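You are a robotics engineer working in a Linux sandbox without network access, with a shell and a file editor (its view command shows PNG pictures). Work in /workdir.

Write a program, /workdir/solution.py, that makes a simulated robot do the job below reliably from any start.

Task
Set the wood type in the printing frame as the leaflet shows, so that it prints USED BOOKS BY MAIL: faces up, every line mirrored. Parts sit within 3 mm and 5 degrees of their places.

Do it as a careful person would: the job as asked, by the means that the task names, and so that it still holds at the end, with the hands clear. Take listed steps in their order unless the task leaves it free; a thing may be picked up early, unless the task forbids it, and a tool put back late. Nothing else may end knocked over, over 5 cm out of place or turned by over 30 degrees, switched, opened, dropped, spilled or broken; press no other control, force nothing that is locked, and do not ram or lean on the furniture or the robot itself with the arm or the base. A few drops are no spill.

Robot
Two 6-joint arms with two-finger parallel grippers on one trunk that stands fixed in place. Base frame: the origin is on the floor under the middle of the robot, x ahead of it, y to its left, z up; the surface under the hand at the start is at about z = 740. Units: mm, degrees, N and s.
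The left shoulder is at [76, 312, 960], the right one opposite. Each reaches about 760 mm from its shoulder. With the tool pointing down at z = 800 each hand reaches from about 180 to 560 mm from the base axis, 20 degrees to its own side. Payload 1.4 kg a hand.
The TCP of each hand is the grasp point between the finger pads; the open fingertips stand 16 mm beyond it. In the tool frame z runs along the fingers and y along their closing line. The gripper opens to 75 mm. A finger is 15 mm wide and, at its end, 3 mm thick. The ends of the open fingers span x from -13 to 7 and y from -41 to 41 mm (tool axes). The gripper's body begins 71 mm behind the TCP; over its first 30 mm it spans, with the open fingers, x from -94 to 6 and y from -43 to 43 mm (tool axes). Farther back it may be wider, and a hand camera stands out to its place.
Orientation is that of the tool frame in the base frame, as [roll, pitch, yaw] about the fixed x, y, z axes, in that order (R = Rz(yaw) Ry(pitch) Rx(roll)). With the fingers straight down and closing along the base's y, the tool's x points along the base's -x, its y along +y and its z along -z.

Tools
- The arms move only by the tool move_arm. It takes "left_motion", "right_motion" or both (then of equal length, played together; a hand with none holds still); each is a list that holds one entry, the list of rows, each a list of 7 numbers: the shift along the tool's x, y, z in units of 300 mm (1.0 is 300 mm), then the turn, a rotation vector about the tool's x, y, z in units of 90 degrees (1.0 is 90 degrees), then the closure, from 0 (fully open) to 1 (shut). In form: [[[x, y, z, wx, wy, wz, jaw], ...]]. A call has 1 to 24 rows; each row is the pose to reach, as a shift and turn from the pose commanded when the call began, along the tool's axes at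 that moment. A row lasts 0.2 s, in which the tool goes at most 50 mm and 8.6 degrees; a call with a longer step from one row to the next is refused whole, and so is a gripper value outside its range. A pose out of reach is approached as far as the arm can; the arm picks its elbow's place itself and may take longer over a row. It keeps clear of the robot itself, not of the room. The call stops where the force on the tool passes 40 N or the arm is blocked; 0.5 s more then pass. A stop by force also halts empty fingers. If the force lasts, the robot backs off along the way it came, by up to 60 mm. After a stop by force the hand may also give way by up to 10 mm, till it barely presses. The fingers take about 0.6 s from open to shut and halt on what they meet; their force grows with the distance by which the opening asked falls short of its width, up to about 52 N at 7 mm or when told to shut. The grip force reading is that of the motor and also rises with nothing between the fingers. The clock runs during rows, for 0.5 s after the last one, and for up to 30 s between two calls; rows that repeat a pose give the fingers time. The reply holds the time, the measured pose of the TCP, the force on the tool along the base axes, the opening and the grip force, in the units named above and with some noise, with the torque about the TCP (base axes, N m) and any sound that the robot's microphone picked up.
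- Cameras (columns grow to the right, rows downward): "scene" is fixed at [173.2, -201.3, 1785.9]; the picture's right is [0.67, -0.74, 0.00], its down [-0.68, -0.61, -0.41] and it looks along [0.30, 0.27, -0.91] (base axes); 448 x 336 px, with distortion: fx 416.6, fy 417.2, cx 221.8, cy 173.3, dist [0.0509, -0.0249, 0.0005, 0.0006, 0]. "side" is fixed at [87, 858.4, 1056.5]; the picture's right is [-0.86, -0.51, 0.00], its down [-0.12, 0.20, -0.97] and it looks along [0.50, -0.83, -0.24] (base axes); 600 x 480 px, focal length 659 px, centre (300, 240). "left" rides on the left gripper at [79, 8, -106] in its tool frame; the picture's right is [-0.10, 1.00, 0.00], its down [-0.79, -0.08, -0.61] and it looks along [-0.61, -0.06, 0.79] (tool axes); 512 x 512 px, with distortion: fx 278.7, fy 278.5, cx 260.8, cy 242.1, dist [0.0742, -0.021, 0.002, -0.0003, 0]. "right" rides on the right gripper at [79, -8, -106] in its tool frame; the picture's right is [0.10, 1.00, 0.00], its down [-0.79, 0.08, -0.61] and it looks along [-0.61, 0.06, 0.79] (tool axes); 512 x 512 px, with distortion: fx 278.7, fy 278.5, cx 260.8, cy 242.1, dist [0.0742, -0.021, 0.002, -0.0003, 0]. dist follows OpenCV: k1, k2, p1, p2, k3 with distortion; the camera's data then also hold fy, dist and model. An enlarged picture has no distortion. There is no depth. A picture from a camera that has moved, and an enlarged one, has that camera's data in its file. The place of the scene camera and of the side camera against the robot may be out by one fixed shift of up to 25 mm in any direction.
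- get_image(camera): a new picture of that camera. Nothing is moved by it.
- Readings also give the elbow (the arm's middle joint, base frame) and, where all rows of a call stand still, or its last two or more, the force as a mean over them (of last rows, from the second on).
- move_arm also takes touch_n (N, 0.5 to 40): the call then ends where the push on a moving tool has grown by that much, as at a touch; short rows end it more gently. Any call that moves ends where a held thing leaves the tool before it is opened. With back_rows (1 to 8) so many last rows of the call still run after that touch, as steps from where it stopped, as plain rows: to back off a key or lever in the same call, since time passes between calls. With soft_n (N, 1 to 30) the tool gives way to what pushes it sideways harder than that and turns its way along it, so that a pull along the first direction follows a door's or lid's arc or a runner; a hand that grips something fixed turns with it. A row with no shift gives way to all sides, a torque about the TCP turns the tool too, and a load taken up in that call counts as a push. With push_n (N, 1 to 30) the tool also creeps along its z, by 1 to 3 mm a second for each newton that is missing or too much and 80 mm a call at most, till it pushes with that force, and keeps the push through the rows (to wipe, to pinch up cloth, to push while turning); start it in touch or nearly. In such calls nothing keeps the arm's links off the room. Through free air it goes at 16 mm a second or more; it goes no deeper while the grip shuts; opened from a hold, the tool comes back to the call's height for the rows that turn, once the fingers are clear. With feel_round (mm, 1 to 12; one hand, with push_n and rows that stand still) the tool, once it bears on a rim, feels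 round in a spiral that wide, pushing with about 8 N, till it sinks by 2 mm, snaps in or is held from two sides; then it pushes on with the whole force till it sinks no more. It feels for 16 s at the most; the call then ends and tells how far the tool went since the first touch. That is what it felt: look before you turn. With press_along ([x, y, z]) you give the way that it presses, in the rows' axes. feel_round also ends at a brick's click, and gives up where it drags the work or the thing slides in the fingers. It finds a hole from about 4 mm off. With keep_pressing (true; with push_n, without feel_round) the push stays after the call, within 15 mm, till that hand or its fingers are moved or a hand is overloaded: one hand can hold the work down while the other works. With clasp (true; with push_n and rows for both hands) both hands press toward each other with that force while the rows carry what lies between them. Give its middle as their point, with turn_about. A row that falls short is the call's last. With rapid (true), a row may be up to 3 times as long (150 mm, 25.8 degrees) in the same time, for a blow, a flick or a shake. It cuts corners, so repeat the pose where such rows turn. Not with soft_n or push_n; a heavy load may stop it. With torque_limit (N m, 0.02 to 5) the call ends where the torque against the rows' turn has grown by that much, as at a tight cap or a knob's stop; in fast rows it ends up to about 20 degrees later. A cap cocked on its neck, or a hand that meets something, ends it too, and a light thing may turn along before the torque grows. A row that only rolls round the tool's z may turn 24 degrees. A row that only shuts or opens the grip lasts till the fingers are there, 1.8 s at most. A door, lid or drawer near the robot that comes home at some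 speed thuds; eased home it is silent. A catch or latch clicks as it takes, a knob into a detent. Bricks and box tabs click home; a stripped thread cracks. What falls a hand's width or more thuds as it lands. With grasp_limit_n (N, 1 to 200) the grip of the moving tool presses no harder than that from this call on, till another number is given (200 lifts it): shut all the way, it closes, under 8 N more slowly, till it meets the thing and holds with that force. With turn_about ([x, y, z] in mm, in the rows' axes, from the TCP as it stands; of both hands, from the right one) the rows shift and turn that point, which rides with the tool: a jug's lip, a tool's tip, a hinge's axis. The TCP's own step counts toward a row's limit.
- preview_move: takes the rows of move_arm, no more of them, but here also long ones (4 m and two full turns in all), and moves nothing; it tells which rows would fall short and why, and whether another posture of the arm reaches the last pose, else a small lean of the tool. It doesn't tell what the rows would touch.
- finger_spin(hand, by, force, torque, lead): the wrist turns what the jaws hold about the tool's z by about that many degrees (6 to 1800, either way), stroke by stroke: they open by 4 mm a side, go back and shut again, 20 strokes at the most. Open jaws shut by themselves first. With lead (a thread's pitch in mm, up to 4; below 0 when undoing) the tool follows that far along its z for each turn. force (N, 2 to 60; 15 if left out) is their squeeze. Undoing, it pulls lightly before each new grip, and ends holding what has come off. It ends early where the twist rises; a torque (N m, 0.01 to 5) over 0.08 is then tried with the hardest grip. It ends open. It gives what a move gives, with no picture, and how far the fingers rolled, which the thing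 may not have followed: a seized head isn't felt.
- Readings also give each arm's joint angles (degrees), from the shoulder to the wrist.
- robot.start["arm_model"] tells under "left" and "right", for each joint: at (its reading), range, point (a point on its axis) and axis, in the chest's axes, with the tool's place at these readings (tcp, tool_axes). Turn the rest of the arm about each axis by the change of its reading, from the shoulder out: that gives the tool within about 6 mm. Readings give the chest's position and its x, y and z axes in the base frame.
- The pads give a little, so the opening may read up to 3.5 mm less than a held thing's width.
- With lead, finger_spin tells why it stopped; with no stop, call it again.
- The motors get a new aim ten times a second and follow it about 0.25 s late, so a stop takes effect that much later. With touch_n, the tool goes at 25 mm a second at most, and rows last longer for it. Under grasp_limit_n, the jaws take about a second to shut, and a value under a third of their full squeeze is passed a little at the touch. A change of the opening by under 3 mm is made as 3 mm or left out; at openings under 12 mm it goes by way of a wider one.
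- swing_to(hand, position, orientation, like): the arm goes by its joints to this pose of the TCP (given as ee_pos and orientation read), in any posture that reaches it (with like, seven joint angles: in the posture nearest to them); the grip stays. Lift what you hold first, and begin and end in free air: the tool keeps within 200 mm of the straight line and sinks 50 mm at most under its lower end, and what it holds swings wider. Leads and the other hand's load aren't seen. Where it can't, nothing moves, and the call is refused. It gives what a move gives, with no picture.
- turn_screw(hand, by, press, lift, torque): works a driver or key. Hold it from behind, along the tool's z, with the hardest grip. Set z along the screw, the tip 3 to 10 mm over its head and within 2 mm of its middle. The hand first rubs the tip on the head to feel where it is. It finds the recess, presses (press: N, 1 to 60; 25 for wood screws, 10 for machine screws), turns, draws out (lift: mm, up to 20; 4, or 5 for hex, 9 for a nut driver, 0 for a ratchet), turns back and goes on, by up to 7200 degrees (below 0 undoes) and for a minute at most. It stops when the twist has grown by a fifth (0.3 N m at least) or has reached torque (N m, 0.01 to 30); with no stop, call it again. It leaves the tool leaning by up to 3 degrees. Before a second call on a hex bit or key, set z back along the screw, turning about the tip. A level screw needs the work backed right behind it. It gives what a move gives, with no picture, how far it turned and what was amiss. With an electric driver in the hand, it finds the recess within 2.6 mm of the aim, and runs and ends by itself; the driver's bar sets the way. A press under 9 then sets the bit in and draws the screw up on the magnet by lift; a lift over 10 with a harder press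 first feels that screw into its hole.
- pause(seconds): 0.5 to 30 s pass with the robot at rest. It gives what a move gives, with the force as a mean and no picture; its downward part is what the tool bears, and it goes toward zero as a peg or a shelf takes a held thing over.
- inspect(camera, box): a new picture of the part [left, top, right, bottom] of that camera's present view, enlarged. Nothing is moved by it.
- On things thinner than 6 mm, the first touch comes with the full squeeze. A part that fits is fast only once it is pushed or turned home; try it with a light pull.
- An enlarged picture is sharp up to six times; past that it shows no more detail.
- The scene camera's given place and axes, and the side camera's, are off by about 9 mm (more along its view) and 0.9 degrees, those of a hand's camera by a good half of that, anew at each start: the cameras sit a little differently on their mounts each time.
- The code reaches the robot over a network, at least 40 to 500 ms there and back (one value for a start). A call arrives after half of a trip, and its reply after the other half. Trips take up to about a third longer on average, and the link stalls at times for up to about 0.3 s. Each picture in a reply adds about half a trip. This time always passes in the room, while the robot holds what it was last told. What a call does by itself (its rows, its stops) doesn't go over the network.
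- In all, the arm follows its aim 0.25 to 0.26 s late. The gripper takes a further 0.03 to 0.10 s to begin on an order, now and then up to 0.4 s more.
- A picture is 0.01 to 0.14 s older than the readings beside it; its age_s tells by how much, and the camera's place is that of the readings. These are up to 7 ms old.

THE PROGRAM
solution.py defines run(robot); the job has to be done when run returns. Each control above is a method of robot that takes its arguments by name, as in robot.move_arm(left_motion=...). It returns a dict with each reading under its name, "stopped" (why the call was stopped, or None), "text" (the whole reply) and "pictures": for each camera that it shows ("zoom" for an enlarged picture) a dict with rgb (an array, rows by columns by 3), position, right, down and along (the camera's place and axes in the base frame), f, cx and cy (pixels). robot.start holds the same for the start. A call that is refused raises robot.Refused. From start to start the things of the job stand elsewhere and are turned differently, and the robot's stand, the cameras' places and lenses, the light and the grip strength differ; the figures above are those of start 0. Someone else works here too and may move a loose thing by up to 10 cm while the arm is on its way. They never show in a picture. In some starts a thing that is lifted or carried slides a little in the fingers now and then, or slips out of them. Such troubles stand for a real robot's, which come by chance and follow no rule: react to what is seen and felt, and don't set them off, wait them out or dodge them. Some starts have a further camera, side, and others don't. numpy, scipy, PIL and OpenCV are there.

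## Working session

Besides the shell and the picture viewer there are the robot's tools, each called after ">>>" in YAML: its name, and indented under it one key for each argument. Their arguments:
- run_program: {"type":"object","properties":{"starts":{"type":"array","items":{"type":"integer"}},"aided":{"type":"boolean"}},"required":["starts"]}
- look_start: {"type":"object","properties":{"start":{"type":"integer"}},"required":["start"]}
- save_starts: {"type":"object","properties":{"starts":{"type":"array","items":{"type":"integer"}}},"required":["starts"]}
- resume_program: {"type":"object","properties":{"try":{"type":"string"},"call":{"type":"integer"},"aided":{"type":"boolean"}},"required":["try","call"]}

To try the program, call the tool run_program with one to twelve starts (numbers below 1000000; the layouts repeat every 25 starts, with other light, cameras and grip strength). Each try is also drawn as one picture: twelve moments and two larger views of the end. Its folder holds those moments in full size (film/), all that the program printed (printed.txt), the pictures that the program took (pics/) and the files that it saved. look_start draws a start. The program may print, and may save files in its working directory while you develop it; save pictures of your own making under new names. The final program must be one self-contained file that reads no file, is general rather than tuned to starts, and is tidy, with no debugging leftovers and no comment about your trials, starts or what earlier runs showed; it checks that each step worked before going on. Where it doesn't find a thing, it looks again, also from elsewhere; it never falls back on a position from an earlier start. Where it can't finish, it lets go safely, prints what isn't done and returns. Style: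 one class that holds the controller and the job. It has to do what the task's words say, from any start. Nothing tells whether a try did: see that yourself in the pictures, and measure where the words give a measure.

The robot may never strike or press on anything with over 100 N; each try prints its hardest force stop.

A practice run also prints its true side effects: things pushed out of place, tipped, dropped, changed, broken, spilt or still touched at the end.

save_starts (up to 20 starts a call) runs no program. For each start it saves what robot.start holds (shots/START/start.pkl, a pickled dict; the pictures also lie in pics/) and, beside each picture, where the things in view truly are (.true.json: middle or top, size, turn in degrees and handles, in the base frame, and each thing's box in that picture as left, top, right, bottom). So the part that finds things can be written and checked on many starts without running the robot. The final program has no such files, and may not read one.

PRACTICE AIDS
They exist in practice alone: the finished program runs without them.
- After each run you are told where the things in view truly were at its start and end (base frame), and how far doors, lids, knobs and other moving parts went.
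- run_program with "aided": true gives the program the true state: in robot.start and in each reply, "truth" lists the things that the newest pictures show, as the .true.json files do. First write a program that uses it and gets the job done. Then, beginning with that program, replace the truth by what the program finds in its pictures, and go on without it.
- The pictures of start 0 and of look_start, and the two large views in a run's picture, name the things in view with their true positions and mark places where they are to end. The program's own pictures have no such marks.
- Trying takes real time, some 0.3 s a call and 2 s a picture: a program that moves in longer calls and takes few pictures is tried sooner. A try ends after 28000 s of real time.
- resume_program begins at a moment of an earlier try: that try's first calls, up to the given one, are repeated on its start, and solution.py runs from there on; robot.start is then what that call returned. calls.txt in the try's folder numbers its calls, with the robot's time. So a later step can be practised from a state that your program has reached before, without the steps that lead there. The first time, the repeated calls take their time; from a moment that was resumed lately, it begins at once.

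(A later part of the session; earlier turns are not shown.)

View /workdir/runs/002_start0/film.png

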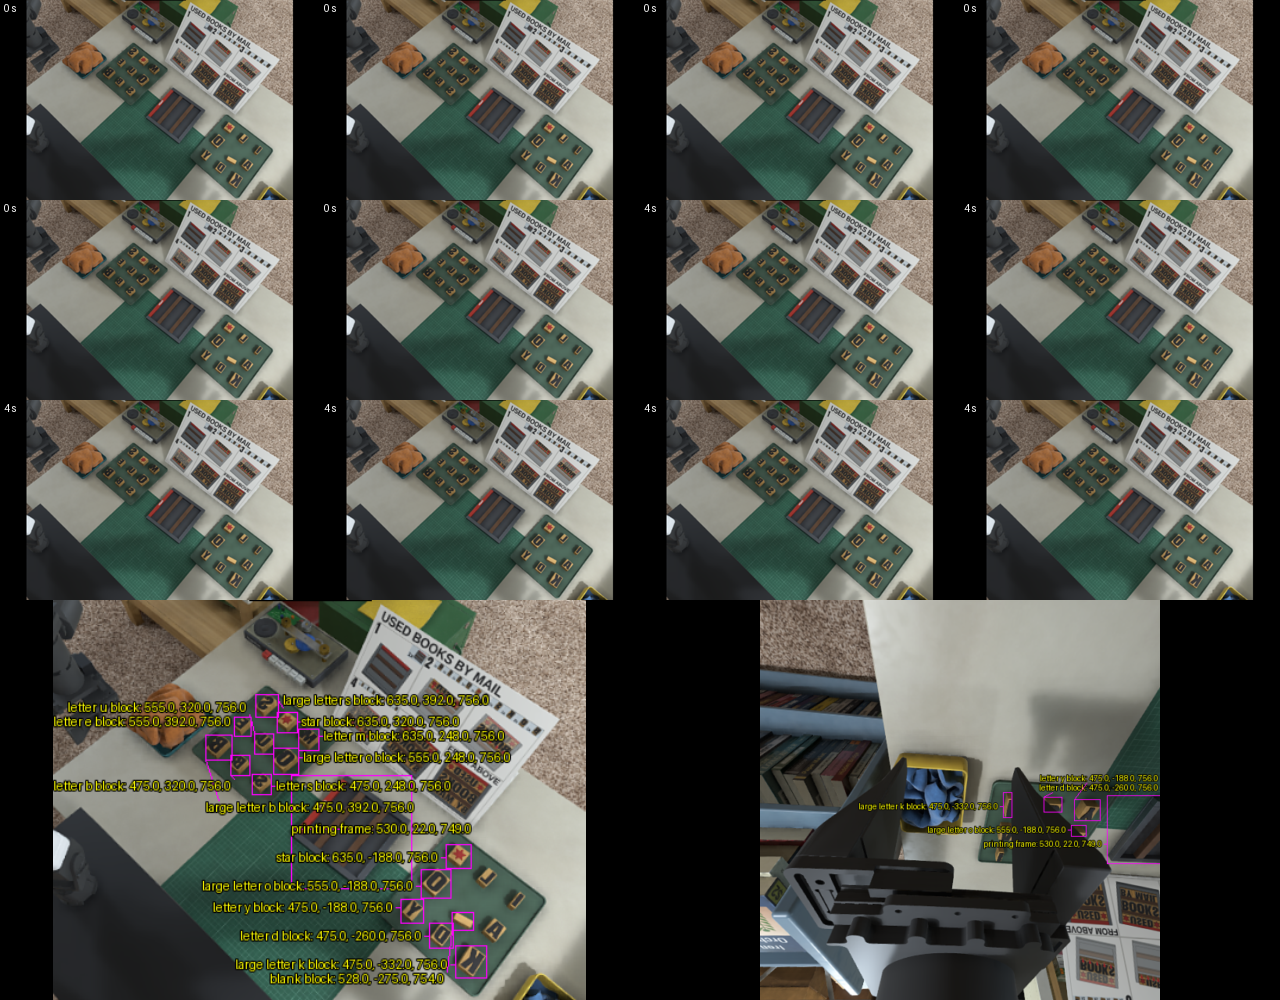

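```bash
cd /workdir; python3 -c "
import cv2, numpy as np
d='runs/002_start0/pics/'
ims=[cv2.imread(d+f'{i:03d}_zoom.png') for i in range(1,11)]
cv2.imwrite('tmp/a.png',np.vstack([np.hstack(ims[1:4]),np.hstack(ims[4:7]),np.hstack(ims[7:10])]))
ims=[cv2.imread(d+f'{i:03d}_zoom.png') for i in range(11,18)]
cv2.imwrite('tmp/b.png',np.vstack([np.hstack(ims[1:4]),np.hstack(ims[4:7])]))
"
```

```text
(no output)
```

View /workdir/tmp/a.png

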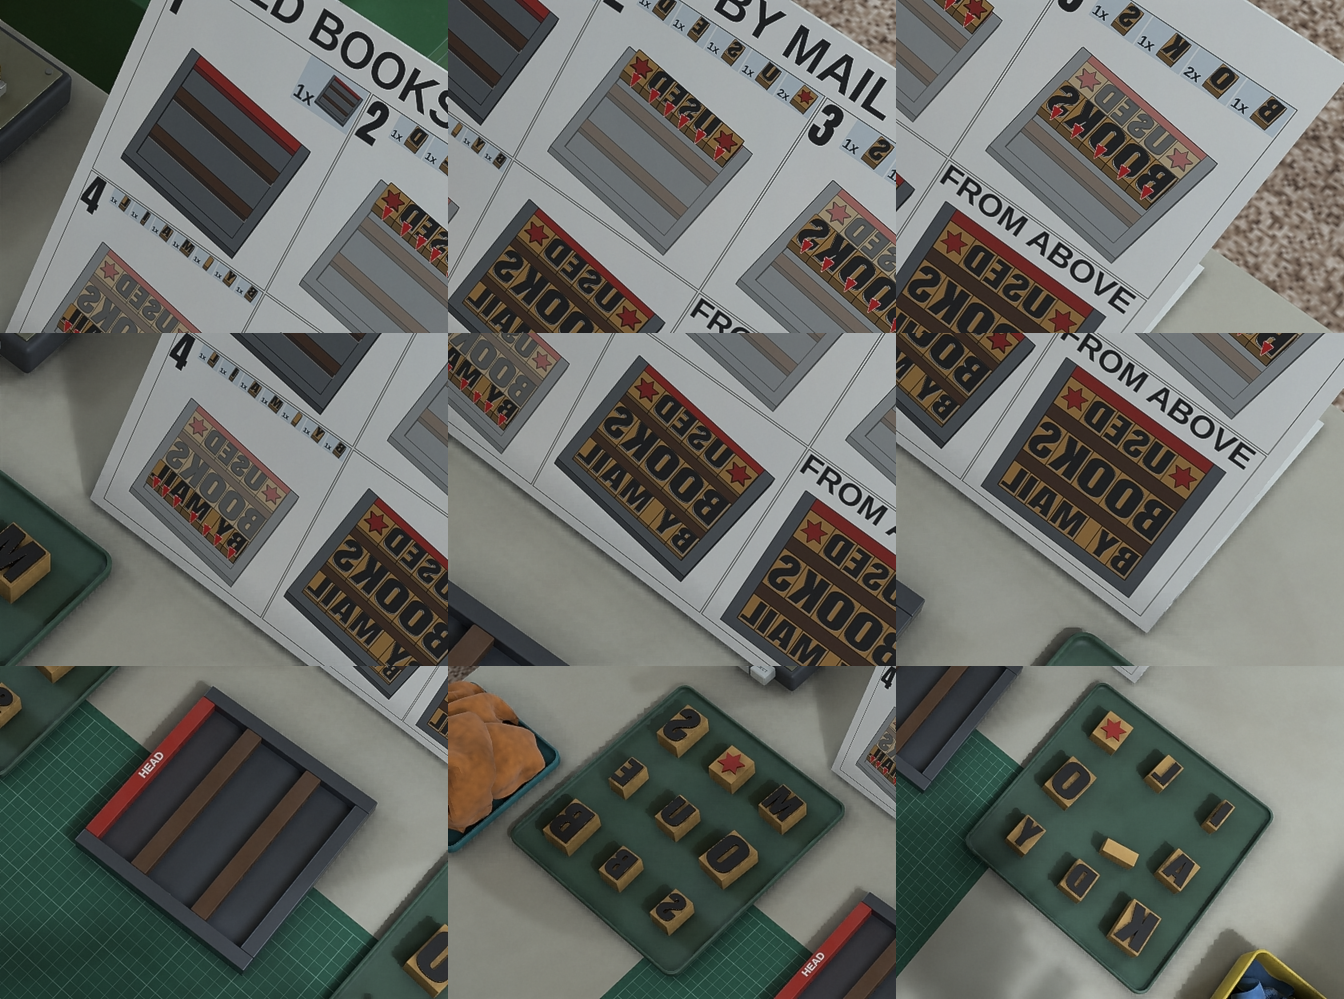

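View /workdir/tmp/b.png

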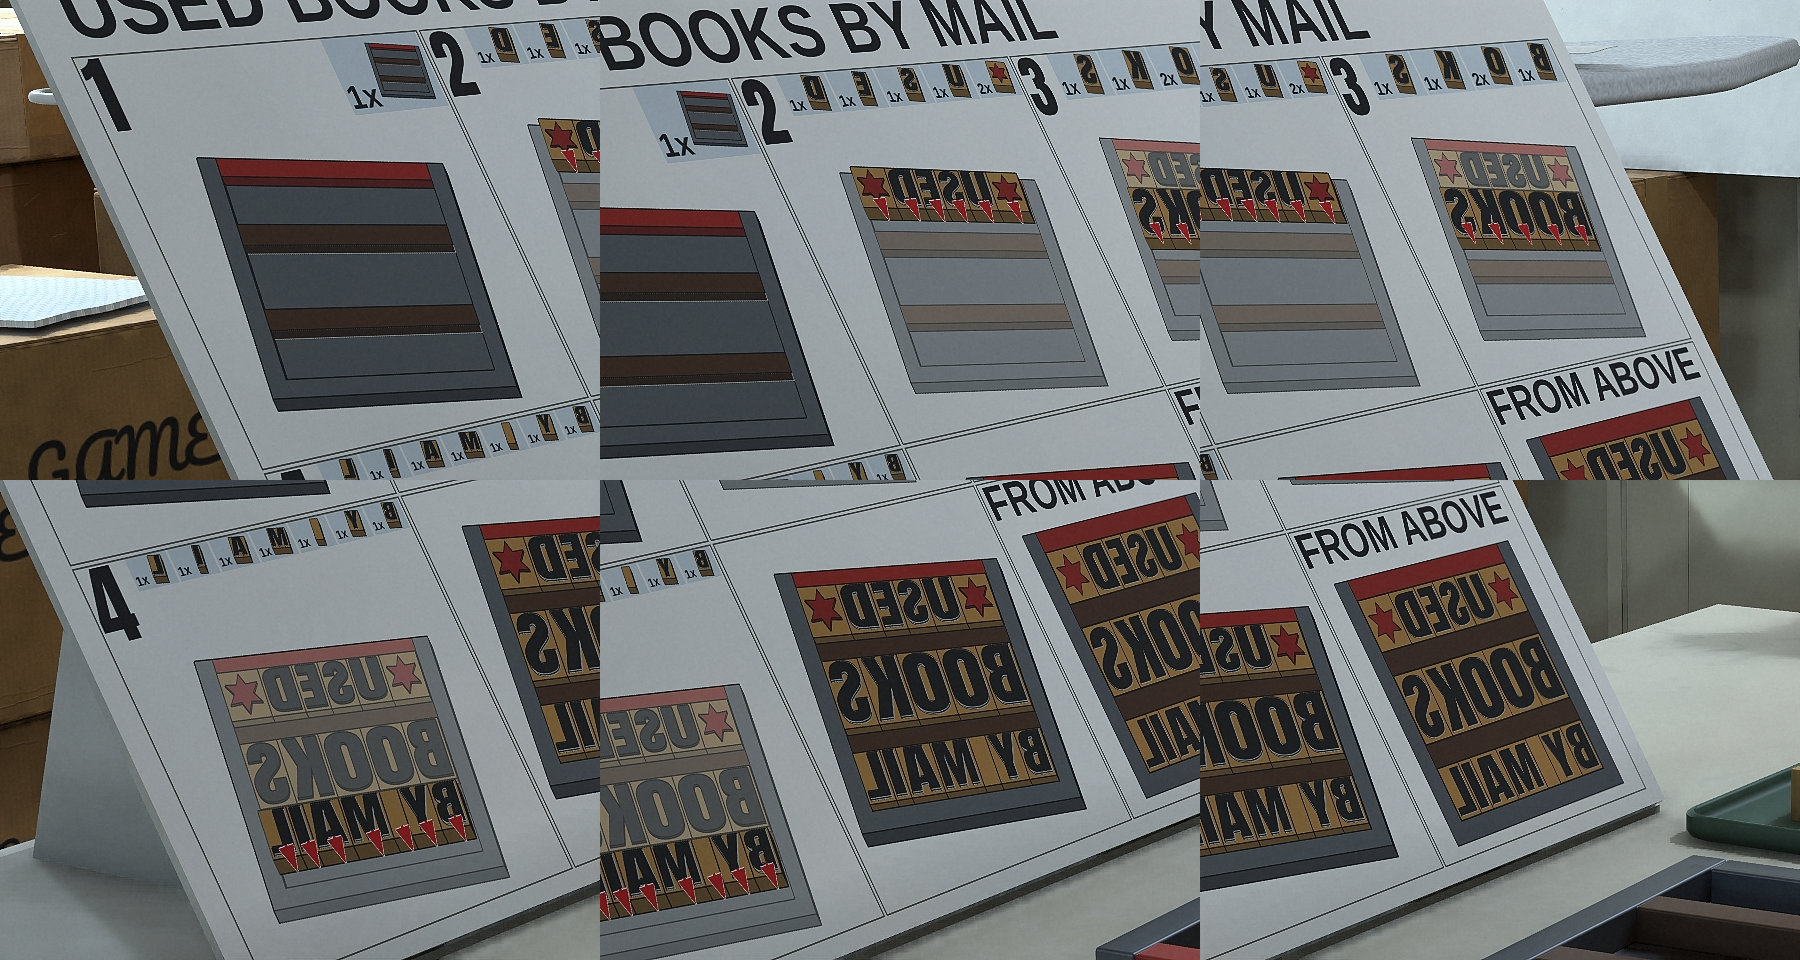

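```bash
cd /workdir; cat > solution.py <<'E'
import cv2, numpy as np, time
from scipy.spatial.transform import Rotation as Rot
def run(robot):
    def t(label,f,**k):
        t0=time.time()
        try:
            r=f(**k)
        except robot.Refused as e:
            print(label,'REFUSED',e); return None
        print('==',label,round(time.time()-t0,2),'s', list(r.get('pictures',{}).keys()), [x for x in r.keys()])
        print(r['text'])
        return r
    rows=[[-(i+1)*15/300,-(i+1)*15/300,(i+1)*8/300,0,0,0,0] for i in range(10)]
    t('preview',robot.preview_move,left_motion=[rows])
    t('move',robot.move_arm,left_motion=[rows])
    t('pause',robot.pause,seconds=0.5)
    t('img',robot.get_image,camera='left')
    t('swing',robot.swing_to,hand='left',position=[480,300,850],orientation=[180,0,180])
    t('img',robot.get_image,camera='left')
    t('insp',robot.inspect,camera='left',box=[170,130,370,330])
    t('move',robot.move_arm,left_motion=[[[0,0,0,0,0,0,0.5]]])
    t('move',robot.move_arm,left_motion=[[[0,0,0,0,0,0,1]]])
    t('swing',robot.swing_to,hand='left',position=[480,100,820],orientation=[180,20,150])
    t('img',robot.get_image,camera='left')
    t('preview',robot.preview_move,left_motion=[[[-1,0,0,0,0,0,1]]])
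    t('swing',robot.swing_to,hand='left',position=[635,392,800],orientation=[180,0,180])
    t('img',robot.get_image,camera='scene')
E
```

```text
(no output)
```

>>> run_program:
  starts: [0]

```text
start 0: the program ran to its end; ended at 10 s after 14 calls; force stops 0; side effects: none; picture: runs/004_start0/film.png
truly, at the start (base frame, mm): printing frame middle [530.0, 22.0, 749.0], turned 3.0 degrees; star block middle [635.0, 320.0, 756.0], turned -89.0 degrees; letter u block middle [555.0, 320.0, 756.0], turned -91.0 degrees; letter s block middle [475.0, 248.0, 756.0], turned -90.0 degrees; letter e block middle [555.0, 392.0, 756.0], turned -88.0 degrees; letter d block middle [475.0, -260.0, 756.0], turned -89.0 degrees; star block middle [635.0, -188.0, 756.0], turned -89.0 degrees; large letter b block middle [475.0, 392.0, 756.0], turned -87.0 degrees; large letter o block middle [555.0, -188.0, 756.0], turned -94.0 degrees; large letter o block middle [555.0, 248.0, 756.0], turned -95.0 degrees; large letter k block middle [475.0, -332.0, 756.0], turned -86.0 degrees; large letter s block middle [635.0, 392.0, 756.0], turned -89.0 degrees; letter b block middle [475.0, 320.0, 756.0], turned -87.0 degrees; letter y block middle [475.0, -188.0, 756.0], turned -92.0 degrees; blank block middle [528.0, -275.0, 754.0], turned 12.0 degrees; letter m block middle [635.0, 248.0, 756.0], turned -93.0 degrees
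truly, at the end (base frame, mm): printing frame middle [530.0, 22.0, 749.0], turned 3.0 degrees; star block middle [635.0, 320.0, 756.0], turned -89.0 degrees; letter u block middle [555.0, 320.0, 756.0], turned -91.0 degrees; letter s block middle [475.0, 248.0, 756.0], turned -90.0 degrees; letter e block middle [555.0, 392.0, 756.0], turned -88.0 degrees; letter d block middle [475.0, -260.0, 756.0], turned -89.0 degrees; star block middle [635.0, -188.0, 756.0], turned -89.0 degrees; large letter b block middle [475.0, 392.0, 756.0], turned -87.0 degrees; large letter o block middle [555.0, -188.0, 756.0], turned -94.0 degrees; large letter o block middle [555.0, 248.0, 756.0], turned -95.0 degrees; large letter k block middle [475.0, -332.0, 756.0], turned -86.0 degrees; large letter s block middle [635.0, 392.0, 756.0], turned -89.0 degrees; letter b block middle [475.0, 320.0, 756.0], turned -87.0 degrees; letter y block middle [475.0, -188.0, 756.0], turned -92.0 degrees; blank block middle [528.0, -275.0, 754.0], turned 12.0 degrees; letter m block middle [635.0, 248.0, 756.0], turned -93.0 degrees
'right_joint angles', 'right_elbow', "left joints allow a turn about the tool's z of", 'chest position', 'chest axes', 'pictures']
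clock: 7.7
left_ee_pos: [480.4, 300.0, 850.2]
left_orientation: [-179.9, 0.2, 179.9]
left_wrist_force: [-0.7, -0.1, 0.1]
left_mean force: [-0.18, -0.03, -0.09]
left_wrist_torque: [0.01, -0.05, -0.02]
left_width: 0.0
left_gripper_force: 40.5
left_joint angles: [0.0, 47.9, 0.0, 66.4, 65.5, 89.9, -0.1]
left_elbow: [276.0, 300.0, 1136.9]
right_ee_pos: [273.3, -449.4, 960.7]
right_orientation: [-179.4, 0.0, 179.8]
right_wrist_force: [0.3, 0.2, 0.3]
right_mean force: [0.22, -0.05, -0.06]
right_wrist_torque: [0.0, -0.02, 0.0]
right_width: 75.0
right_gripper_force: 0.0
right_joint angles: [-29.9, 5.5, 0.0, 103.3, 70.9, 90.6, -29.6]
right_elbow: [98.9, -321.9, 1222.9]
left joints allow a turn about the tool's z of: [120.0, -120.0]
chest position: [-0.0, 0.2, 959.9]
chest axes: [[1.0, 0.0, 0.0], [0.0, 1.0, 0.0], [0.0, 0.0, 1.0]]
== swing 0.43 s [] ['stopped', 'text', 'clock', 'left_ee_pos', 'left_orientation', 'left_wrist_force', 'left_wrist_torque', 'left_width', 'left_gripper_force', 'left_joint angles', 'left_elbow', 'right_ee_pos', 'right_orientation', 'right_wrist_force', 'right_wrist_torque', 'right_width', 'right_gripper_force', 'right_joint angles', 'right_elbow', 'chest position', 'chest axes', 'pictures']
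clock: 8.9
left_ee_pos: [481.0, 100.2, 819.5]
left_orientation: [-179.8, 20.0, 150.3]
left_wrist_force: [0.4, -0.1, -0.9]
left_wrist_torque: [0.01, -0.08, -0.01]
left_width: 0.0
left_gripper_force: 40.4
left_joint angles: [25.1, 41.1, 0.0, 85.8, 33.3, 88.2, -4.3]
left_elbow: [235.0, 217.8, 1159.0]
right_ee_pos: [273.0, -449.7, 960.7]
right_orientation: [-179.4, 0.0, 179.7]
right_wrist_force: [0.5, -0.1, -0.1]
right_wrist_torque: [0.02, 0.06, -0.01]
right_width: 75.0
right_gripper_force: 0.1
right_joint angles: [-29.9, 5.4, 0.0, 103.4, 70.9, 90.6, -29.7]
right_elbow: [98.9, -321.9, 1222.9]
chest position: [-0.0, 0.2, 959.9]
chest axes: [[1.0, 0.0, 0.0], [0.0, 1.0, 0.0], [0.0, 0.0, 1.0]]
== img 0.64 s ['left'] ['stopped', 'text', 'taken', 'pictures']
taken
== preview 0.14 s [] ['stopped', 'text', 'left hand would fall short', 'pictures']
left hand would fall short: row 1 (row 1: the arm can't take that pose from this posture; short by 200.0 mm and 0.0 degrees; no clear posture reaches the last pose from here)
swing REFUSED it found no way there; nothing moved
== img 0.4 s ['scene'] ['stopped', 'text', 'taken', 'pictures']
taken
```

```bash
cd /workdir; d=$(ls -d runs/* | tail -1); ls $d/pics; cat $d/printed.txt; cat $d/calls.txt
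```

```text
000_left.json
000_left.png
000_right.json
000_right.png
000_scene.json
000_scene.png
000_side.json
000_side.png
004_left.json
004_left.png
007_left.json
007_left.png
008_zoom.json
008_zoom.png
012_left.json
012_left.png
015_scene.json
015_scene.png
== preview 0.11 s [] ['stopped', 'text', 'every row is in reach', 'pictures']
every row is in reach
== move 0.94 s [] ['stopped', 'text', 'clock', 'left_ee_pos', 'left_orientation', 'left_wrist_force', 'left_wrist_torque', 'left_width', 'left_gripper_force', 'left_joint angles', 'left_elbow', 'right_ee_pos', 'right_orientation', 'right_wrist_force', 'right_wrist_torque', 'right_width', 'right_gripper_force', 'right_joint angles', 'right_elbow', "left joints allow a turn about the tool's z of", 'chest position', 'chest axes', 'pictures']
clock: 2.7
left_ee_pos: [398.8, 326.2, 933.6]
left_orientation: [180.0, 0.0, 180.0]
left_wrist_force: [-2.0, 0.0, -0.5]
left_wrist_torque: [-0.01, -0.04, -0.03]
left_width: 75.0
left_gripper_force: 0.0
left_joint angles: [-3.9, 25.2, 0.0, 84.2, 70.5, 90.0, -3.9]
left_elbow: [191.9, 309.0, 1199.2]
right_ee_pos: [273.3, -449.4, 960.7]
right_orientation: [-179.4, 0.0, 179.8]
right_wrist_force: [0.5, 1.2, 0.3]
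right_wrist_torque: [0.0, -0.01, 0.0]
right_width: 75.0
right_gripper_force: 0.1
right_joint angles: [-29.9, 5.5, 0.0, 103.3, 70.9, 90.6, -29.6]
right_elbow: [98.9, -321.9, 1222.9]
left joints allow a turn about the tool's z of: [120.0, -120.0]
chest position: [-0.0, 0.2, 959.9]
chest axes: [[1.0, 0.0, 0.0], [0.0, 1.0, 0.0], [0.0, 0.0, 1.0]]
== pause 0.4 s [] ['stopped', 'text', 'clock', 'left_ee_pos', 'left_orientation', 'left_wrist_force', 'left_mean force', 'left_wrist_torque', 'left_width', 'left_gripper_force', 'left_joint angles', 'left_elbow', 'right_ee_pos', 'right_orientation', 'right_wrist_force', 'right_mean force', 'right_wrist_torque', 'right_width', 'right_gripper_force', 'right_joint angles', 'right_elbow', 'chest position', 'chest axes', 'pictures']
clock: 3.9
left_ee_pos: [398.8, 326.2, 933.6]
left_orientation: [180.0, 0.0, 180.0]
left_wrist_force: [0.0, -0.8, 0.2]
left_mean force: [-0.72, 0.22, -0.26]
left_wrist_torque: [-0.03, -0.01, -0.02]
left_width: 75.0
left_gripper_force: 0.0
left_joint angles: [-3.9, 25.2, 0.0, 84.2, 70.5, 90.0, -3.9]
left_elbow: [191.9, 309.0, 1199.2]
right_ee_pos: [273.3, -449.4, 960.7]
right_orientation: [-179.4, 0.0, 179.8]
right_wrist_force: [0.3, -0.5, -0.4]
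right_mean force: [0.35, -0.22, 0.12]
right_wrist_torque: [-0.05, -0.01, -0.02]
right_width: 75.0
right_gripper_force: 0.0
right_joint angles: [-29.9, 5.5, 0.0, 103.3, 70.9, 90.6, -29.6]
right_elbow: [98.9, -321.9, 1222.9]
chest position: [-0.0, 0.2, 959.9]
chest axes: [[1.0, 0.0, 0.0], [0.0, 1.0, 0.0], [0.0, 0.0, 1.0]]
== img 0.69 s ['left'] ['stopped', 'text', 'taken', 'pictures']
taken
== swing 0.42 s [] ['stopped', 'text', 'clock', 'left_ee_pos', 'left_orientation', 'left_wrist_force', 'left_wrist_torque', 'left_width', 'left_gripper_force', 'left_joint angles', 'left_elbow', 'right_ee_pos', 'right_orientation', 'right_wrist_force', 'right_wrist_torque', 'right_width', 'right_gripper_force', 'right_joint angles', 'right_elbow', 'chest position', 'chest axes', 'pictures']
clock: 5.2
left_ee_pos: [479.9, 300.3, 850.4]
left_orientation: [180.0, 0.1, 179.9]
left_wrist_force: [-2.9, -0.2, -1.3]
left_wrist_torque: [0.0, 0.01, 0.01]
left_width: 75.0
left_gripper_force: 0.0
left_joint angles: [0.0, 47.9, 0.0, 66.4, 65.6, 90.0, -0.1]
left_elbow: [276.0, 300.0, 1136.9]
right_ee_pos: [273.2, -449.5, 960.7]
right_orientation: [-179.4, 0.0, 179.7]
right_wrist_force: [-1.0, -0.3, 0.1]
right_wrist_torque: [0.01, -0.01, 0.05]
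right_width: 75.0
right_gripper_force: 0.0
right_joint angles: [-29.9, 5.5, 0.0, 103.3, 70.9, 90.6, -29.6]
right_elbow: [98.9, -321.9, 1222.9]
chest position: [-0.0, 0.2, 959.9]
chest axes: [[1.0, 0.0, 0.0], [0.0, 1.0, 0.0], [0.0, 0.0, 1.0]]
== img 0.84 s ['left'] ['stopped', 'text', 'taken', 'pictures']
taken
== insp 0.59 s ['zoom'] ['stopped', 'text', '2.58 times; it has an f, cx and cy of its own', 'pictures']
2.58 times; it has an f, cx and cy of its own
== move 0.31 s [] ['stopped', 'text', 'clock', 'left_ee_pos', 'left_orientation', 'left_wrist_force', 'left_mean force', 'left_wrist_torque', 'left_width', 'left_gripper_force', 'left_joint angles', 'left_elbow', 'right_ee_pos', 'right_orientation', 'right_wrist_force', 'right_mean force', 'right_wrist_torque', 'right_width', 'right_gripper_force', 'right_joint angles', 'right_elbow', "left joints allow a turn about the tool's z of", 'chest position', 'chest axes', 'pictures']
clock: 6.7
left_ee_pos: [480.4, 300.0, 850.0]
left_orientation: [-179.9, 0.2, 179.9]
left_wrist_force: [-0.6, 0.5, 0.3]
left_mean force: [0.34, 0.2, 0.04]
left_wrist_torque: [0.02, 0.03, -0.01]
left_width: 38.1
left_gripper_force: 0.1
left_joint angles: [0.0, 47.9, 0.0, 66.5, 65.5, 89.9, -0.1]
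left_elbow: [276.0, 300.0, 1136.9]
right_ee_pos: [273.3, -449.4, 960.7]
right_orientation: [-179.4, 0.0, 179.8]
right_wrist_force: [0.4, 0.5, 0.5]
right_mean force: [0.28, -0.26, -0.04]
right_wrist_torque: [0.01, -0.03, 0.04]
right_width: 75.0
right_gripper_force: 0.0
right_joint angles: [-29.9, 5.5, 0.0, 103.3, 70.9, 90.6, -29.6]
right_elbow: [98.9, -321.9, 1222.9]
left joints allow a turn about the tool's z of: [120.0, -120.0]
chest position: [-0.0, 0.2, 959.9]
chest axes: [[1.0, 0.0, 0.0], [0.0, 1.0, 0.0], [0.0, 0.0, 1.0]]
== move 0.3 s [] ['stopped', 'text', 'clock', 'left_ee_pos', 'left_orientation', 'left_wrist_force', 'left_mean force', 'left_wrist_torque', 'left_width', 'left_gripper_force', 'left_joint angles', 'left_elbow', 'right_ee_pos', 'right_orientation', 'right_wrist_force', 'right_mean force', 'right_wrist_torque', 'right_width', 'right_gripper_force', 'right_joint angles', 'right_elbow', "left joints allow a turn about the tool's z of", 'chest position', 'chest axes', 'pictures']
clock: 7.7
left_ee_pos: [480.4, 300.0, 850.2]
left_orientation: [-179.9, 0.2, 179.9]
left_wrist_force: [-0.7, -0.1, 0.1]
left_mean force: [-0.18, -0.03, -0.09]
left_wrist_torque: [0.01, -0.05, -0.02]
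left_width: 0.0
left_gripper_force: 40.5
left_joint angles: [0.0, 47.9, 0.0, 66.4, 65.5, 89.9, -0.1]
left_elbow: [276.0, 300.0, 1136.9]
right_ee_pos: [273.3, -449.4, 960.7]
right_orientation: [-179.4, 0.0, 179.8]
right_wrist_force: [0.3, 0.2, 0.3]
right_mean force: [0.22, -0.05, -0.06]
right_wrist_torque: [0.0, -0.02, 0.0]
right_width: 75.0
right_gripper_force: 0.0
right_joint angles: [-29.9, 5.5, 0.0, 103.3, 70.9, 90.6, -29.6]
right_elbow: [98.9, -321.9, 1222.9]
left joints allow a turn about the tool's z of: [120.0, -120.0]
chest position: [-0.0, 0.2, 959.9]
chest axes: [[1.0, 0.0, 0.0], [0.0, 1.0, 0.0], [0.0, 0.0, 1.0]]
== swing 0.43 s [] ['stopped', 'text', 'clock', 'left_ee_pos', 'left_orientation', 'left_wrist_force', 'left_wrist_torque', 'left_width', 'left_gripper_force', 'left_joint angles', 'left_elbow', 'right_ee_pos', 'right_orientation', 'right_wrist_force', 'right_wrist_torque', 'right_width', 'right_gripper_force', 'right_joint angles', 'right_elbow', 'chest position', 'chest axes', 'pictures']
clock: 8.9
left_ee_pos: [481.0, 100.2, 819.5]
left_orientation: [-179.8, 20.0, 150.3]
left_wrist_force: [0.4, -0.1, -0.9]
left_wrist_torque: [0.01, -0.08, -0.01]
left_width: 0.0
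left_gripper_force: 40.4
left_joint angles: [25.1, 41.1, 0.0, 85.8, 33.3, 88.2, -4.3]
left_elbow: [235.0, 217.8, 1159.0]
right_ee_pos: [273.0, -449.7, 960.7]
right_orientation: [-179.4, 0.0, 179.7]
right_wrist_force: [0.5, -0.1, -0.1]
right_wrist_torque: [0.02, 0.06, -0.01]
right_width: 75.0
right_gripper_force: 0.1
right_joint angles: [-29.9, 5.4, 0.0, 103.4, 70.9, 90.6, -29.7]
right_elbow: [98.9, -321.9, 1222.9]
chest position: [-0.0, 0.2, 959.9]
chest axes: [[1.0, 0.0, 0.0], [0.0, 1.0, 0.0], [0.0, 0.0, 1.0]]
== img 0.64 s ['left'] ['stopped', 'text', 'taken', 'pictures']
taken
== preview 0.14 s [] ['stopped', 'text', 'left hand would fall short', 'pictures']
left hand would fall short: row 1 (row 1: the arm can't take that pose from this posture; short by 200.0 mm and 0.0 degrees; no clear posture reaches the last pose from here)
swing REFUSED it found no way there; nothing moved
== img 0.4 s ['scene'] ['stopped', 'text', 'taken', 'pictures']
taken
1 0.1 s preview_move
2 2.7 s move_arm
3 3.9 s pause
4 4.0 s get_image
5 5.2 s swing_to
6 5.3 s get_image
7 5.6 s inspect
8 6.7 s move_arm
9 7.7 s move_arm
10 8.9 s swing_to
11 9.0 s get_image
12 9.2 s preview_move
13 9.5 s get_image
```

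```bash
cd /workdir; python3 -c "
import cv2, numpy as np
d='runs/004_start0/pics/'
ims=[cv2.imread(d+f) for f in ['004_left.png','007_left.png','008_zoom.png','012_left.png']]
print([i.shape for i in ims])
ims=[cv2.resize(i,(512,512)) for i in ims]
cv2.imwrite('tmp/a.png',np.vstack([np.hstack(ims[:2]),np.hstack(ims[2:])]))
"; cat runs/004_start0/pics/007_left.json runs/004_start0/pics/008_zoom.json
```

```text
[(512, 512, 3), (512, 512, 3), (512, 512, 3), (512, 512, 3)]
{"position": [401.0, 308.1, 956.4], "right": [0.1001, 0.995, 0.0021], "down": [0.7856, -0.0803, 0.6136], "along": [0.6106, -0.0598, -0.7896], "f": 278.7, "cx": 260.8, "cy": 242.1, "fy": 278.5, "dist": [0.0742, -0.021, 0.002, -0.0003, 0], "model": "radial", "age_s": 0.035}{"position": [401.0, 308.1, 956.5], "right": [0.1, 0.995, 0.0021], "down": [0.7853, -0.0802, 0.614], "along": [0.611, -0.0597, -0.7893], "f": 719.4, "cx": 232.6, "cy": 286.9, "age_s": 0.032}
```

View /workdir/tmp/a.png

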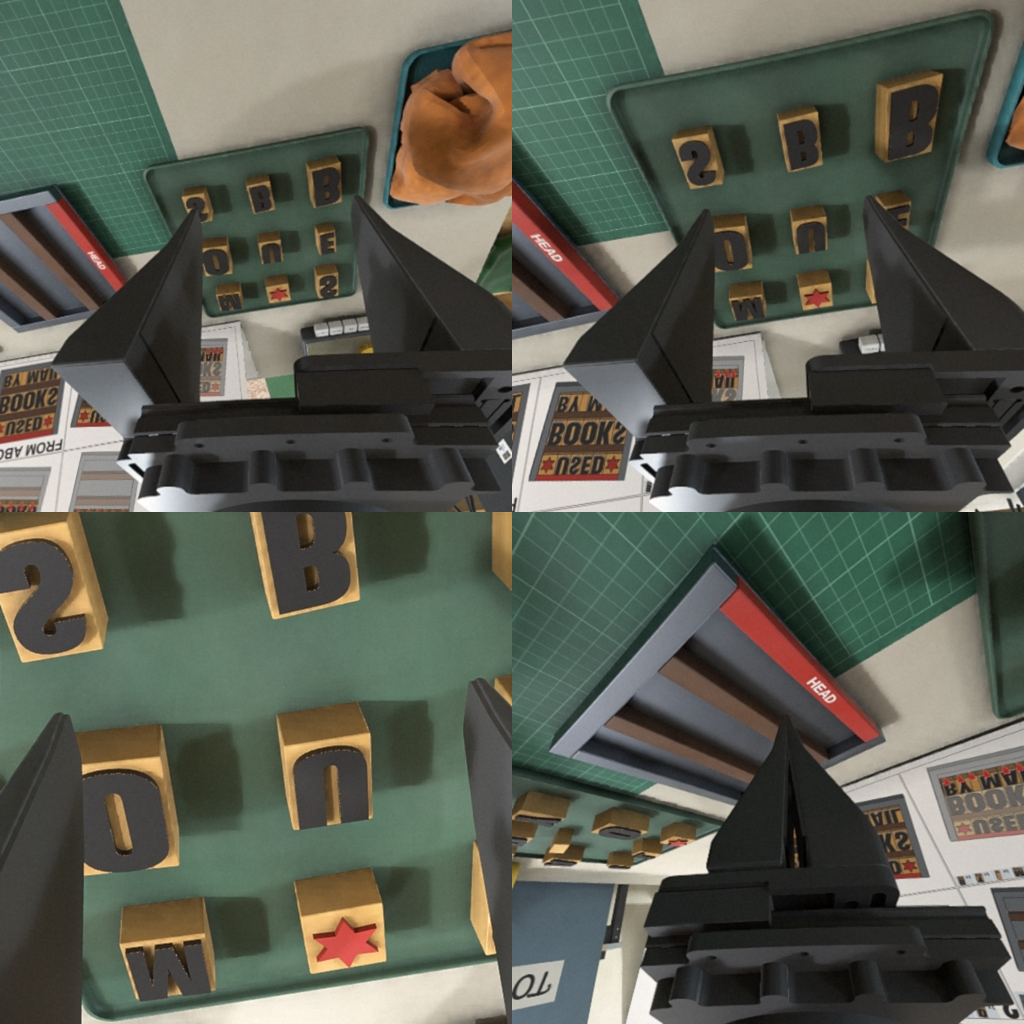

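```bash
cd /workdir; mkdir -p dev; python3 - <<'E'
import pickle, json, glob, numpy as np
np.set_printoptions(precision=2,suppress=True,linewidth=200)
for i in range(12):
    s=pickle.load(open(f'shots/{i}/start.pkl','rb'))
    T={}
    for f in glob.glob(f'/workdir/shots/{i}/pics/*.true.json'):
        for t in json.load(open(f))['things']:
            T[(t['name'],tuple(t['centre']))]=t
    g=lambda n:[(t['centre'],t['yaw']) for t in T.values() if t['name']==n]
    sc=s['pictures']['scene']
    print(i,s['chest position'],s['left_ee_pos'],s['right_ee_pos'],list(s['pictures']),sc['position'],sc['along'],sc['f'],s['pictures']['left']['f'],s['pictures']['left']['cx'],s['pictures']['right']['f'])
    print('    frame',g('printing frame'),'U',g('letter u block'),'blank',g('blank block'),'B',g('large letter b block'),'K',g('large letter k block'), len(T))
    for h in ('left','right'):
        from scipy.spatial.transform import Rotation as Rot
        R=Rot.from_euler('xyz',s[h+'_orientation'],degrees=True).as_matrix()
        p=s['pictures'][h]
        print('     ',h,R.T@(p['position']-np.array(s[h+'_ee_pos'])),R.T@p['along'],p['dist'])
E
```

```text
0 [-0.0, 0.2, 959.9] [249.1, 476.6, 1014.4] [273.3, -449.3, 960.7] ['scene', 'right', 'left', 'side'] [ 173.2 -201.3 1785.9] [ 0.3   0.27 -0.91] 416.6 278.7 260.8 278.7
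    frame [([530.0, 22.0, 749.0], 3.0)] U [([555.0, 320.0, 756.0], -91.0)] blank [([528.0, -275.0, 754.0], 12.0)] B [([475.0, 392.0, 756.0], -87.0)] K [([475.0, -332.0, 756.0], -86.0)] 16
      left [  79.09    7.48 -106.25] [-0.61 -0.06  0.79] [ 0.07 -0.02  0.   -0.    0.  ]
      right [  78.97   -8.59 -105.92] [-0.61  0.06  0.79] [ 0.07 -0.02  0.   -0.    0.  ]
1 [-0.0, -0.1, 959.8] [229.4, 501.9, 960.9] [288.8, -424.5, 961.0] ['scene', 'right', 'left', 'side'] [ 109.5  -42.1 1787.9] [ 0.37  0.07 -0.93] 359.8 278.7 260.8 278.7
    frame [([520.0, 99.0, 749.0], 114.0)] U [([536.0, 348.0, 756.0], 88.0)] blank [([555.0, -210.0, 754.0], -89.0)] B [([475.0, 442.0, 756.0], -87.0)] K [([475.0, -282.0, 756.0], -86.0)] 16
      left [  79.66    8.3  -105.99] [-0.61 -0.06  0.79] [ 0.07 -0.02  0.   -0.    0.  ]
      right [  78.88   -7.32 -106.15] [-0.61  0.06  0.79] [ 0.07 -0.02  0.   -0.    0.  ]
2 [0.1, 0.1, 960.2] [265.3, 457.3, 991.7] [256.9, -468.2, 960.4] ['scene', 'right', 'left', 'side'] [ 192.6   49.7 1804.8] [ 0.23 -0.08 -0.97] 348.1 278.7 260.8 278.7
    frame [([501.0, -35.0, 749.0], 131.0)] U [([555.0, 270.0, 756.0], -91.0)] blank [([531.0, -327.0, 754.0], -54.0)] B [([475.0, 342.0, 756.0], -87.0)] K [([475.0, -382.0, 756.0], -86.0)] 16
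      left [  80.09    7.76 -105.64] [-0.61 -0.06  0.79] [ 0.07 -0.02  0.   -0.    0.  ]
      right [  79.06   -7.07 -104.39] [-0.61  0.06  0.79] [ 0.07 -0.02  0.   -0.    0.  ]
3 [0.0, -0.1, 960.0] [344.2, 194.5, 961.1] [284.1, -427.0, 991.7] ['scene', 'right', 'left', 'side'] [ 196.2  241.3 1777.3] [ 0.21 -0.17 -0.96] 357.8 278.7 260.8 278.7
    frame [([518.0, 66.0, 749.0], 64.0)] U [([535.0, 397.0, 756.0], -9.0)] blank [([526.0, -217.0, 754.0], 136.0)] B [([470.0, 441.0, 756.0], -86.0)] K [([475.0, -282.0, 756.0], -86.0)] 16
      left [  79.66    7.99 -105.85] [-0.61 -0.06  0.79] [ 0.07 -0.02  0.   -0.    0.  ]
      right [  79.87   -7.28 -106.01] [-0.61  0.06  0.79] [ 0.07 -0.02  0.   -0.    0.  ]
4 [-0.1, 0.1, 960.0] [264.8, 455.5, 960.1] [255.8, -469.3, 1017.1] ['scene', 'right', 'left', 'side'] [ 192.7   66.3 1805.9] [ 0.2  -0.11 -0.97] 349.9 278.7 260.8 278.7
    frame [([544.0, -45.0, 749.0], 174.0)] U [([555.0, 270.0, 756.0], -91.0)] blank [([526.0, -300.0, 754.0], 40.0)] B [([475.0, 342.0, 756.0], -87.0)] K [([475.0, -382.0, 756.0], -86.0)] 16
      left [  79.94    7.88 -106.03] [-0.61 -0.06  0.79] [ 0.07 -0.02  0.   -0.    0.  ]
      right [  79.86   -7.21 -106.3 ] [-0.61  0.06  0.79] [ 0.07 -0.02  0.   -0.    0.  ]
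5 [0.0, -0.0, 960.0] [261.3, 464.2, 981.3] [262.7, -464.7, 960.7] ['scene', 'right', 'left', 'side'] [ 558.8   -2.8 1847.5] [-0.12  0.05 -0.99] 361.6 278.7 260.8 278.7
    frame [([525.0, 8.0, 749.0], -152.0)] U [([530.0, 288.0, 756.0], 93.0)] blank [([548.0, -306.0, 754.0], -92.0)] B [([475.0, 342.0, 756.0], -87.0)] K [([465.0, -374.0, 756.0], -89.0)] 16
      left [  79.89    7.81 -106.18] [-0.61 -0.06  0.79] [ 0.07 -0.02  0.   -0.    0.  ]
      right [  79.95   -7.2  -105.76] [-0.61  0.06  0.79] [ 0.07 -0.02  0.   -0.    0.  ]
6 [0.0, 0.1, 959.8] [249.0, 479.3, 961.1] [271.5, -445.7, 959.6] ['scene', 'right', 'left', 'side'] [ 257.4   -4.9 1823.6] [ 0.19  0.06 -0.98] 352.2 278.7 260.8 278.7
    frame [([515.0, 26.0, 749.0], -59.0)] U [([555.0, 320.0, 756.0], -91.0)] blank [([533.0, -268.0, 754.0], 103.0)] B [([475.0, 392.0, 756.0], -87.0)] K [([475.0, -332.0, 756.0], -86.0)] 16
      left [  79.37    8.39 -105.42] [-0.61 -0.06  0.79] [ 0.07 -0.02  0.   -0.    0.  ]
      right [  78.33   -8.11 -105.84] [-0.61  0.06  0.79] [ 0.07 -0.02  0.   -0.    0.  ]
7 [-0.0, -0.0, 959.9] [260.0, 461.3, 959.4] [262.5, -463.8, 1016.7] ['scene', 'right', 'left', 'side'] [ 228.3   81.4 1813. ] [ 0.16 -0.12 -0.98] 295.0 278.7 260.8 278.7
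    frame [([521.0, 1.0, 749.0], -75.0)] U [([543.0, 293.0, 756.0], -109.0)] blank [([554.0, -329.0, 754.0], 26.0)] B [([475.0, 342.0, 756.0], -87.0)] K [([466.0, -373.0, 756.0], -88.0)] 16
      left [  80.44    8.09 -105.74] [-0.61 -0.06  0.79] [ 0.07 -0.02  0.   -0.    0.  ]
      right [  79.8    -6.79 -106.37] [-0.61  0.06  0.79] [ 0.07 -0.02  0.   -0.    0.  ]
8 [-0.1, 0.0, 960.0] [262.9, 459.3, 960.1] [257.6, -463.9, 959.9] ['scene', 'right', 'left', 'side'] [ 195.4  201.5 1779.9] [ 0.22 -0.21 -0.95] 386.7 278.7 260.8 278.7
    frame [([501.0, -14.0, 749.0], 71.0)] U [([527.0, 252.0, 756.0], 84.0)] blank [([574.0, -325.0, 754.0], 149.0)] B [([475.0, 342.0, 756.0], -87.0)] K [([475.0, -382.0, 756.0], -86.0)] 16
      left [  79.69    8.38 -106.14] [-0.61 -0.06  0.79] [ 0.07 -0.02  0.   -0.    0.  ]
      right [  78.75   -7.62 -106.18] [-0.61  0.06  0.79] [ 0.07 -0.02  0.   -0.    0.  ]
9 [0.1, 0.1, 959.9] [251.6, 476.4, 961.0] [271.0, -451.6, 960.5] ['scene', 'right', 'left', 'side'] [ 141.7  -48.3 1784.7] [ 0.3   0.1  -0.95] 346.4 278.7 260.8 278.7
    frame [([566.0, 0.0, 749.0], -12.0)] U [([555.0, 320.0, 756.0], -91.0)] blank [([574.0, -255.0, 754.0], 9.0)] B [([475.0, 392.0, 756.0], -87.0)] K [([475.0, -332.0, 756.0], -86.0)] 16
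      left [  78.84    7.91 -106.06] [-0.61 -0.06  0.79] [ 0.07 -0.02  0.   -0.    0.  ]
      right [  78.79   -8.26 -105.83] [-0.61  0.06  0.79] [ 0.07 -0.02  0.   -0.    0.  ]
10 [-0.1, 0.1, 960.1] [262.0, 458.5, 959.9] [258.9, -465.8, 958.5] ['scene', 'right', 'left', 'side'] [ 267.5    2.6 1823.5] [ 0.19  0.08 -0.98] 396.0 278.7 260.8 278.7
    frame [([525.0, -19.0, 749.0], -112.0)] U [([555.0, 270.0, 756.0], -91.0)] blank [([585.0, -291.0, 754.0], -134.0)] B [([475.0, 342.0, 756.0], -87.0)] K [([475.0, -382.0, 756.0], -86.0)] 16
      left [  79.23    7.49 -106.01] [-0.61 -0.06  0.79] [ 0.07 -0.02  0.   -0.    0.  ]
      right [  79.43   -8.82 -106.23] [-0.61  0.06  0.79] [ 0.07 -0.02  0.   -0.    0.  ]
11 [-0.1, -0.1, 960.1] [249.4, 476.3, 1017.8] [270.1, -446.0, 995.0] ['scene', 'right', 'left', 'side'] [ 255.9  -29.5 1827.6] [ 0.1   0.09 -0.99] 282.6 278.7 260.8 278.7
    frame [([550.0, 23.0, 749.0], 31.0)] U [([555.0, 320.0, 756.0], -91.0)] blank [([580.0, -259.0, 754.0], 173.0)] B [([475.0, 392.0, 756.0], -87.0)] K [([455.0, -333.0, 756.0], -90.0)] 16
      left [  79.29    7.36 -106.14] [-0.61 -0.06  0.79] [ 0.07 -0.02  0.   -0.    0.  ]
      right [  80.37   -8.45 -105.98] [-0.61  0.06  0.79] [ 0.07 -0.02  0.   -0.    0.  ]
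```

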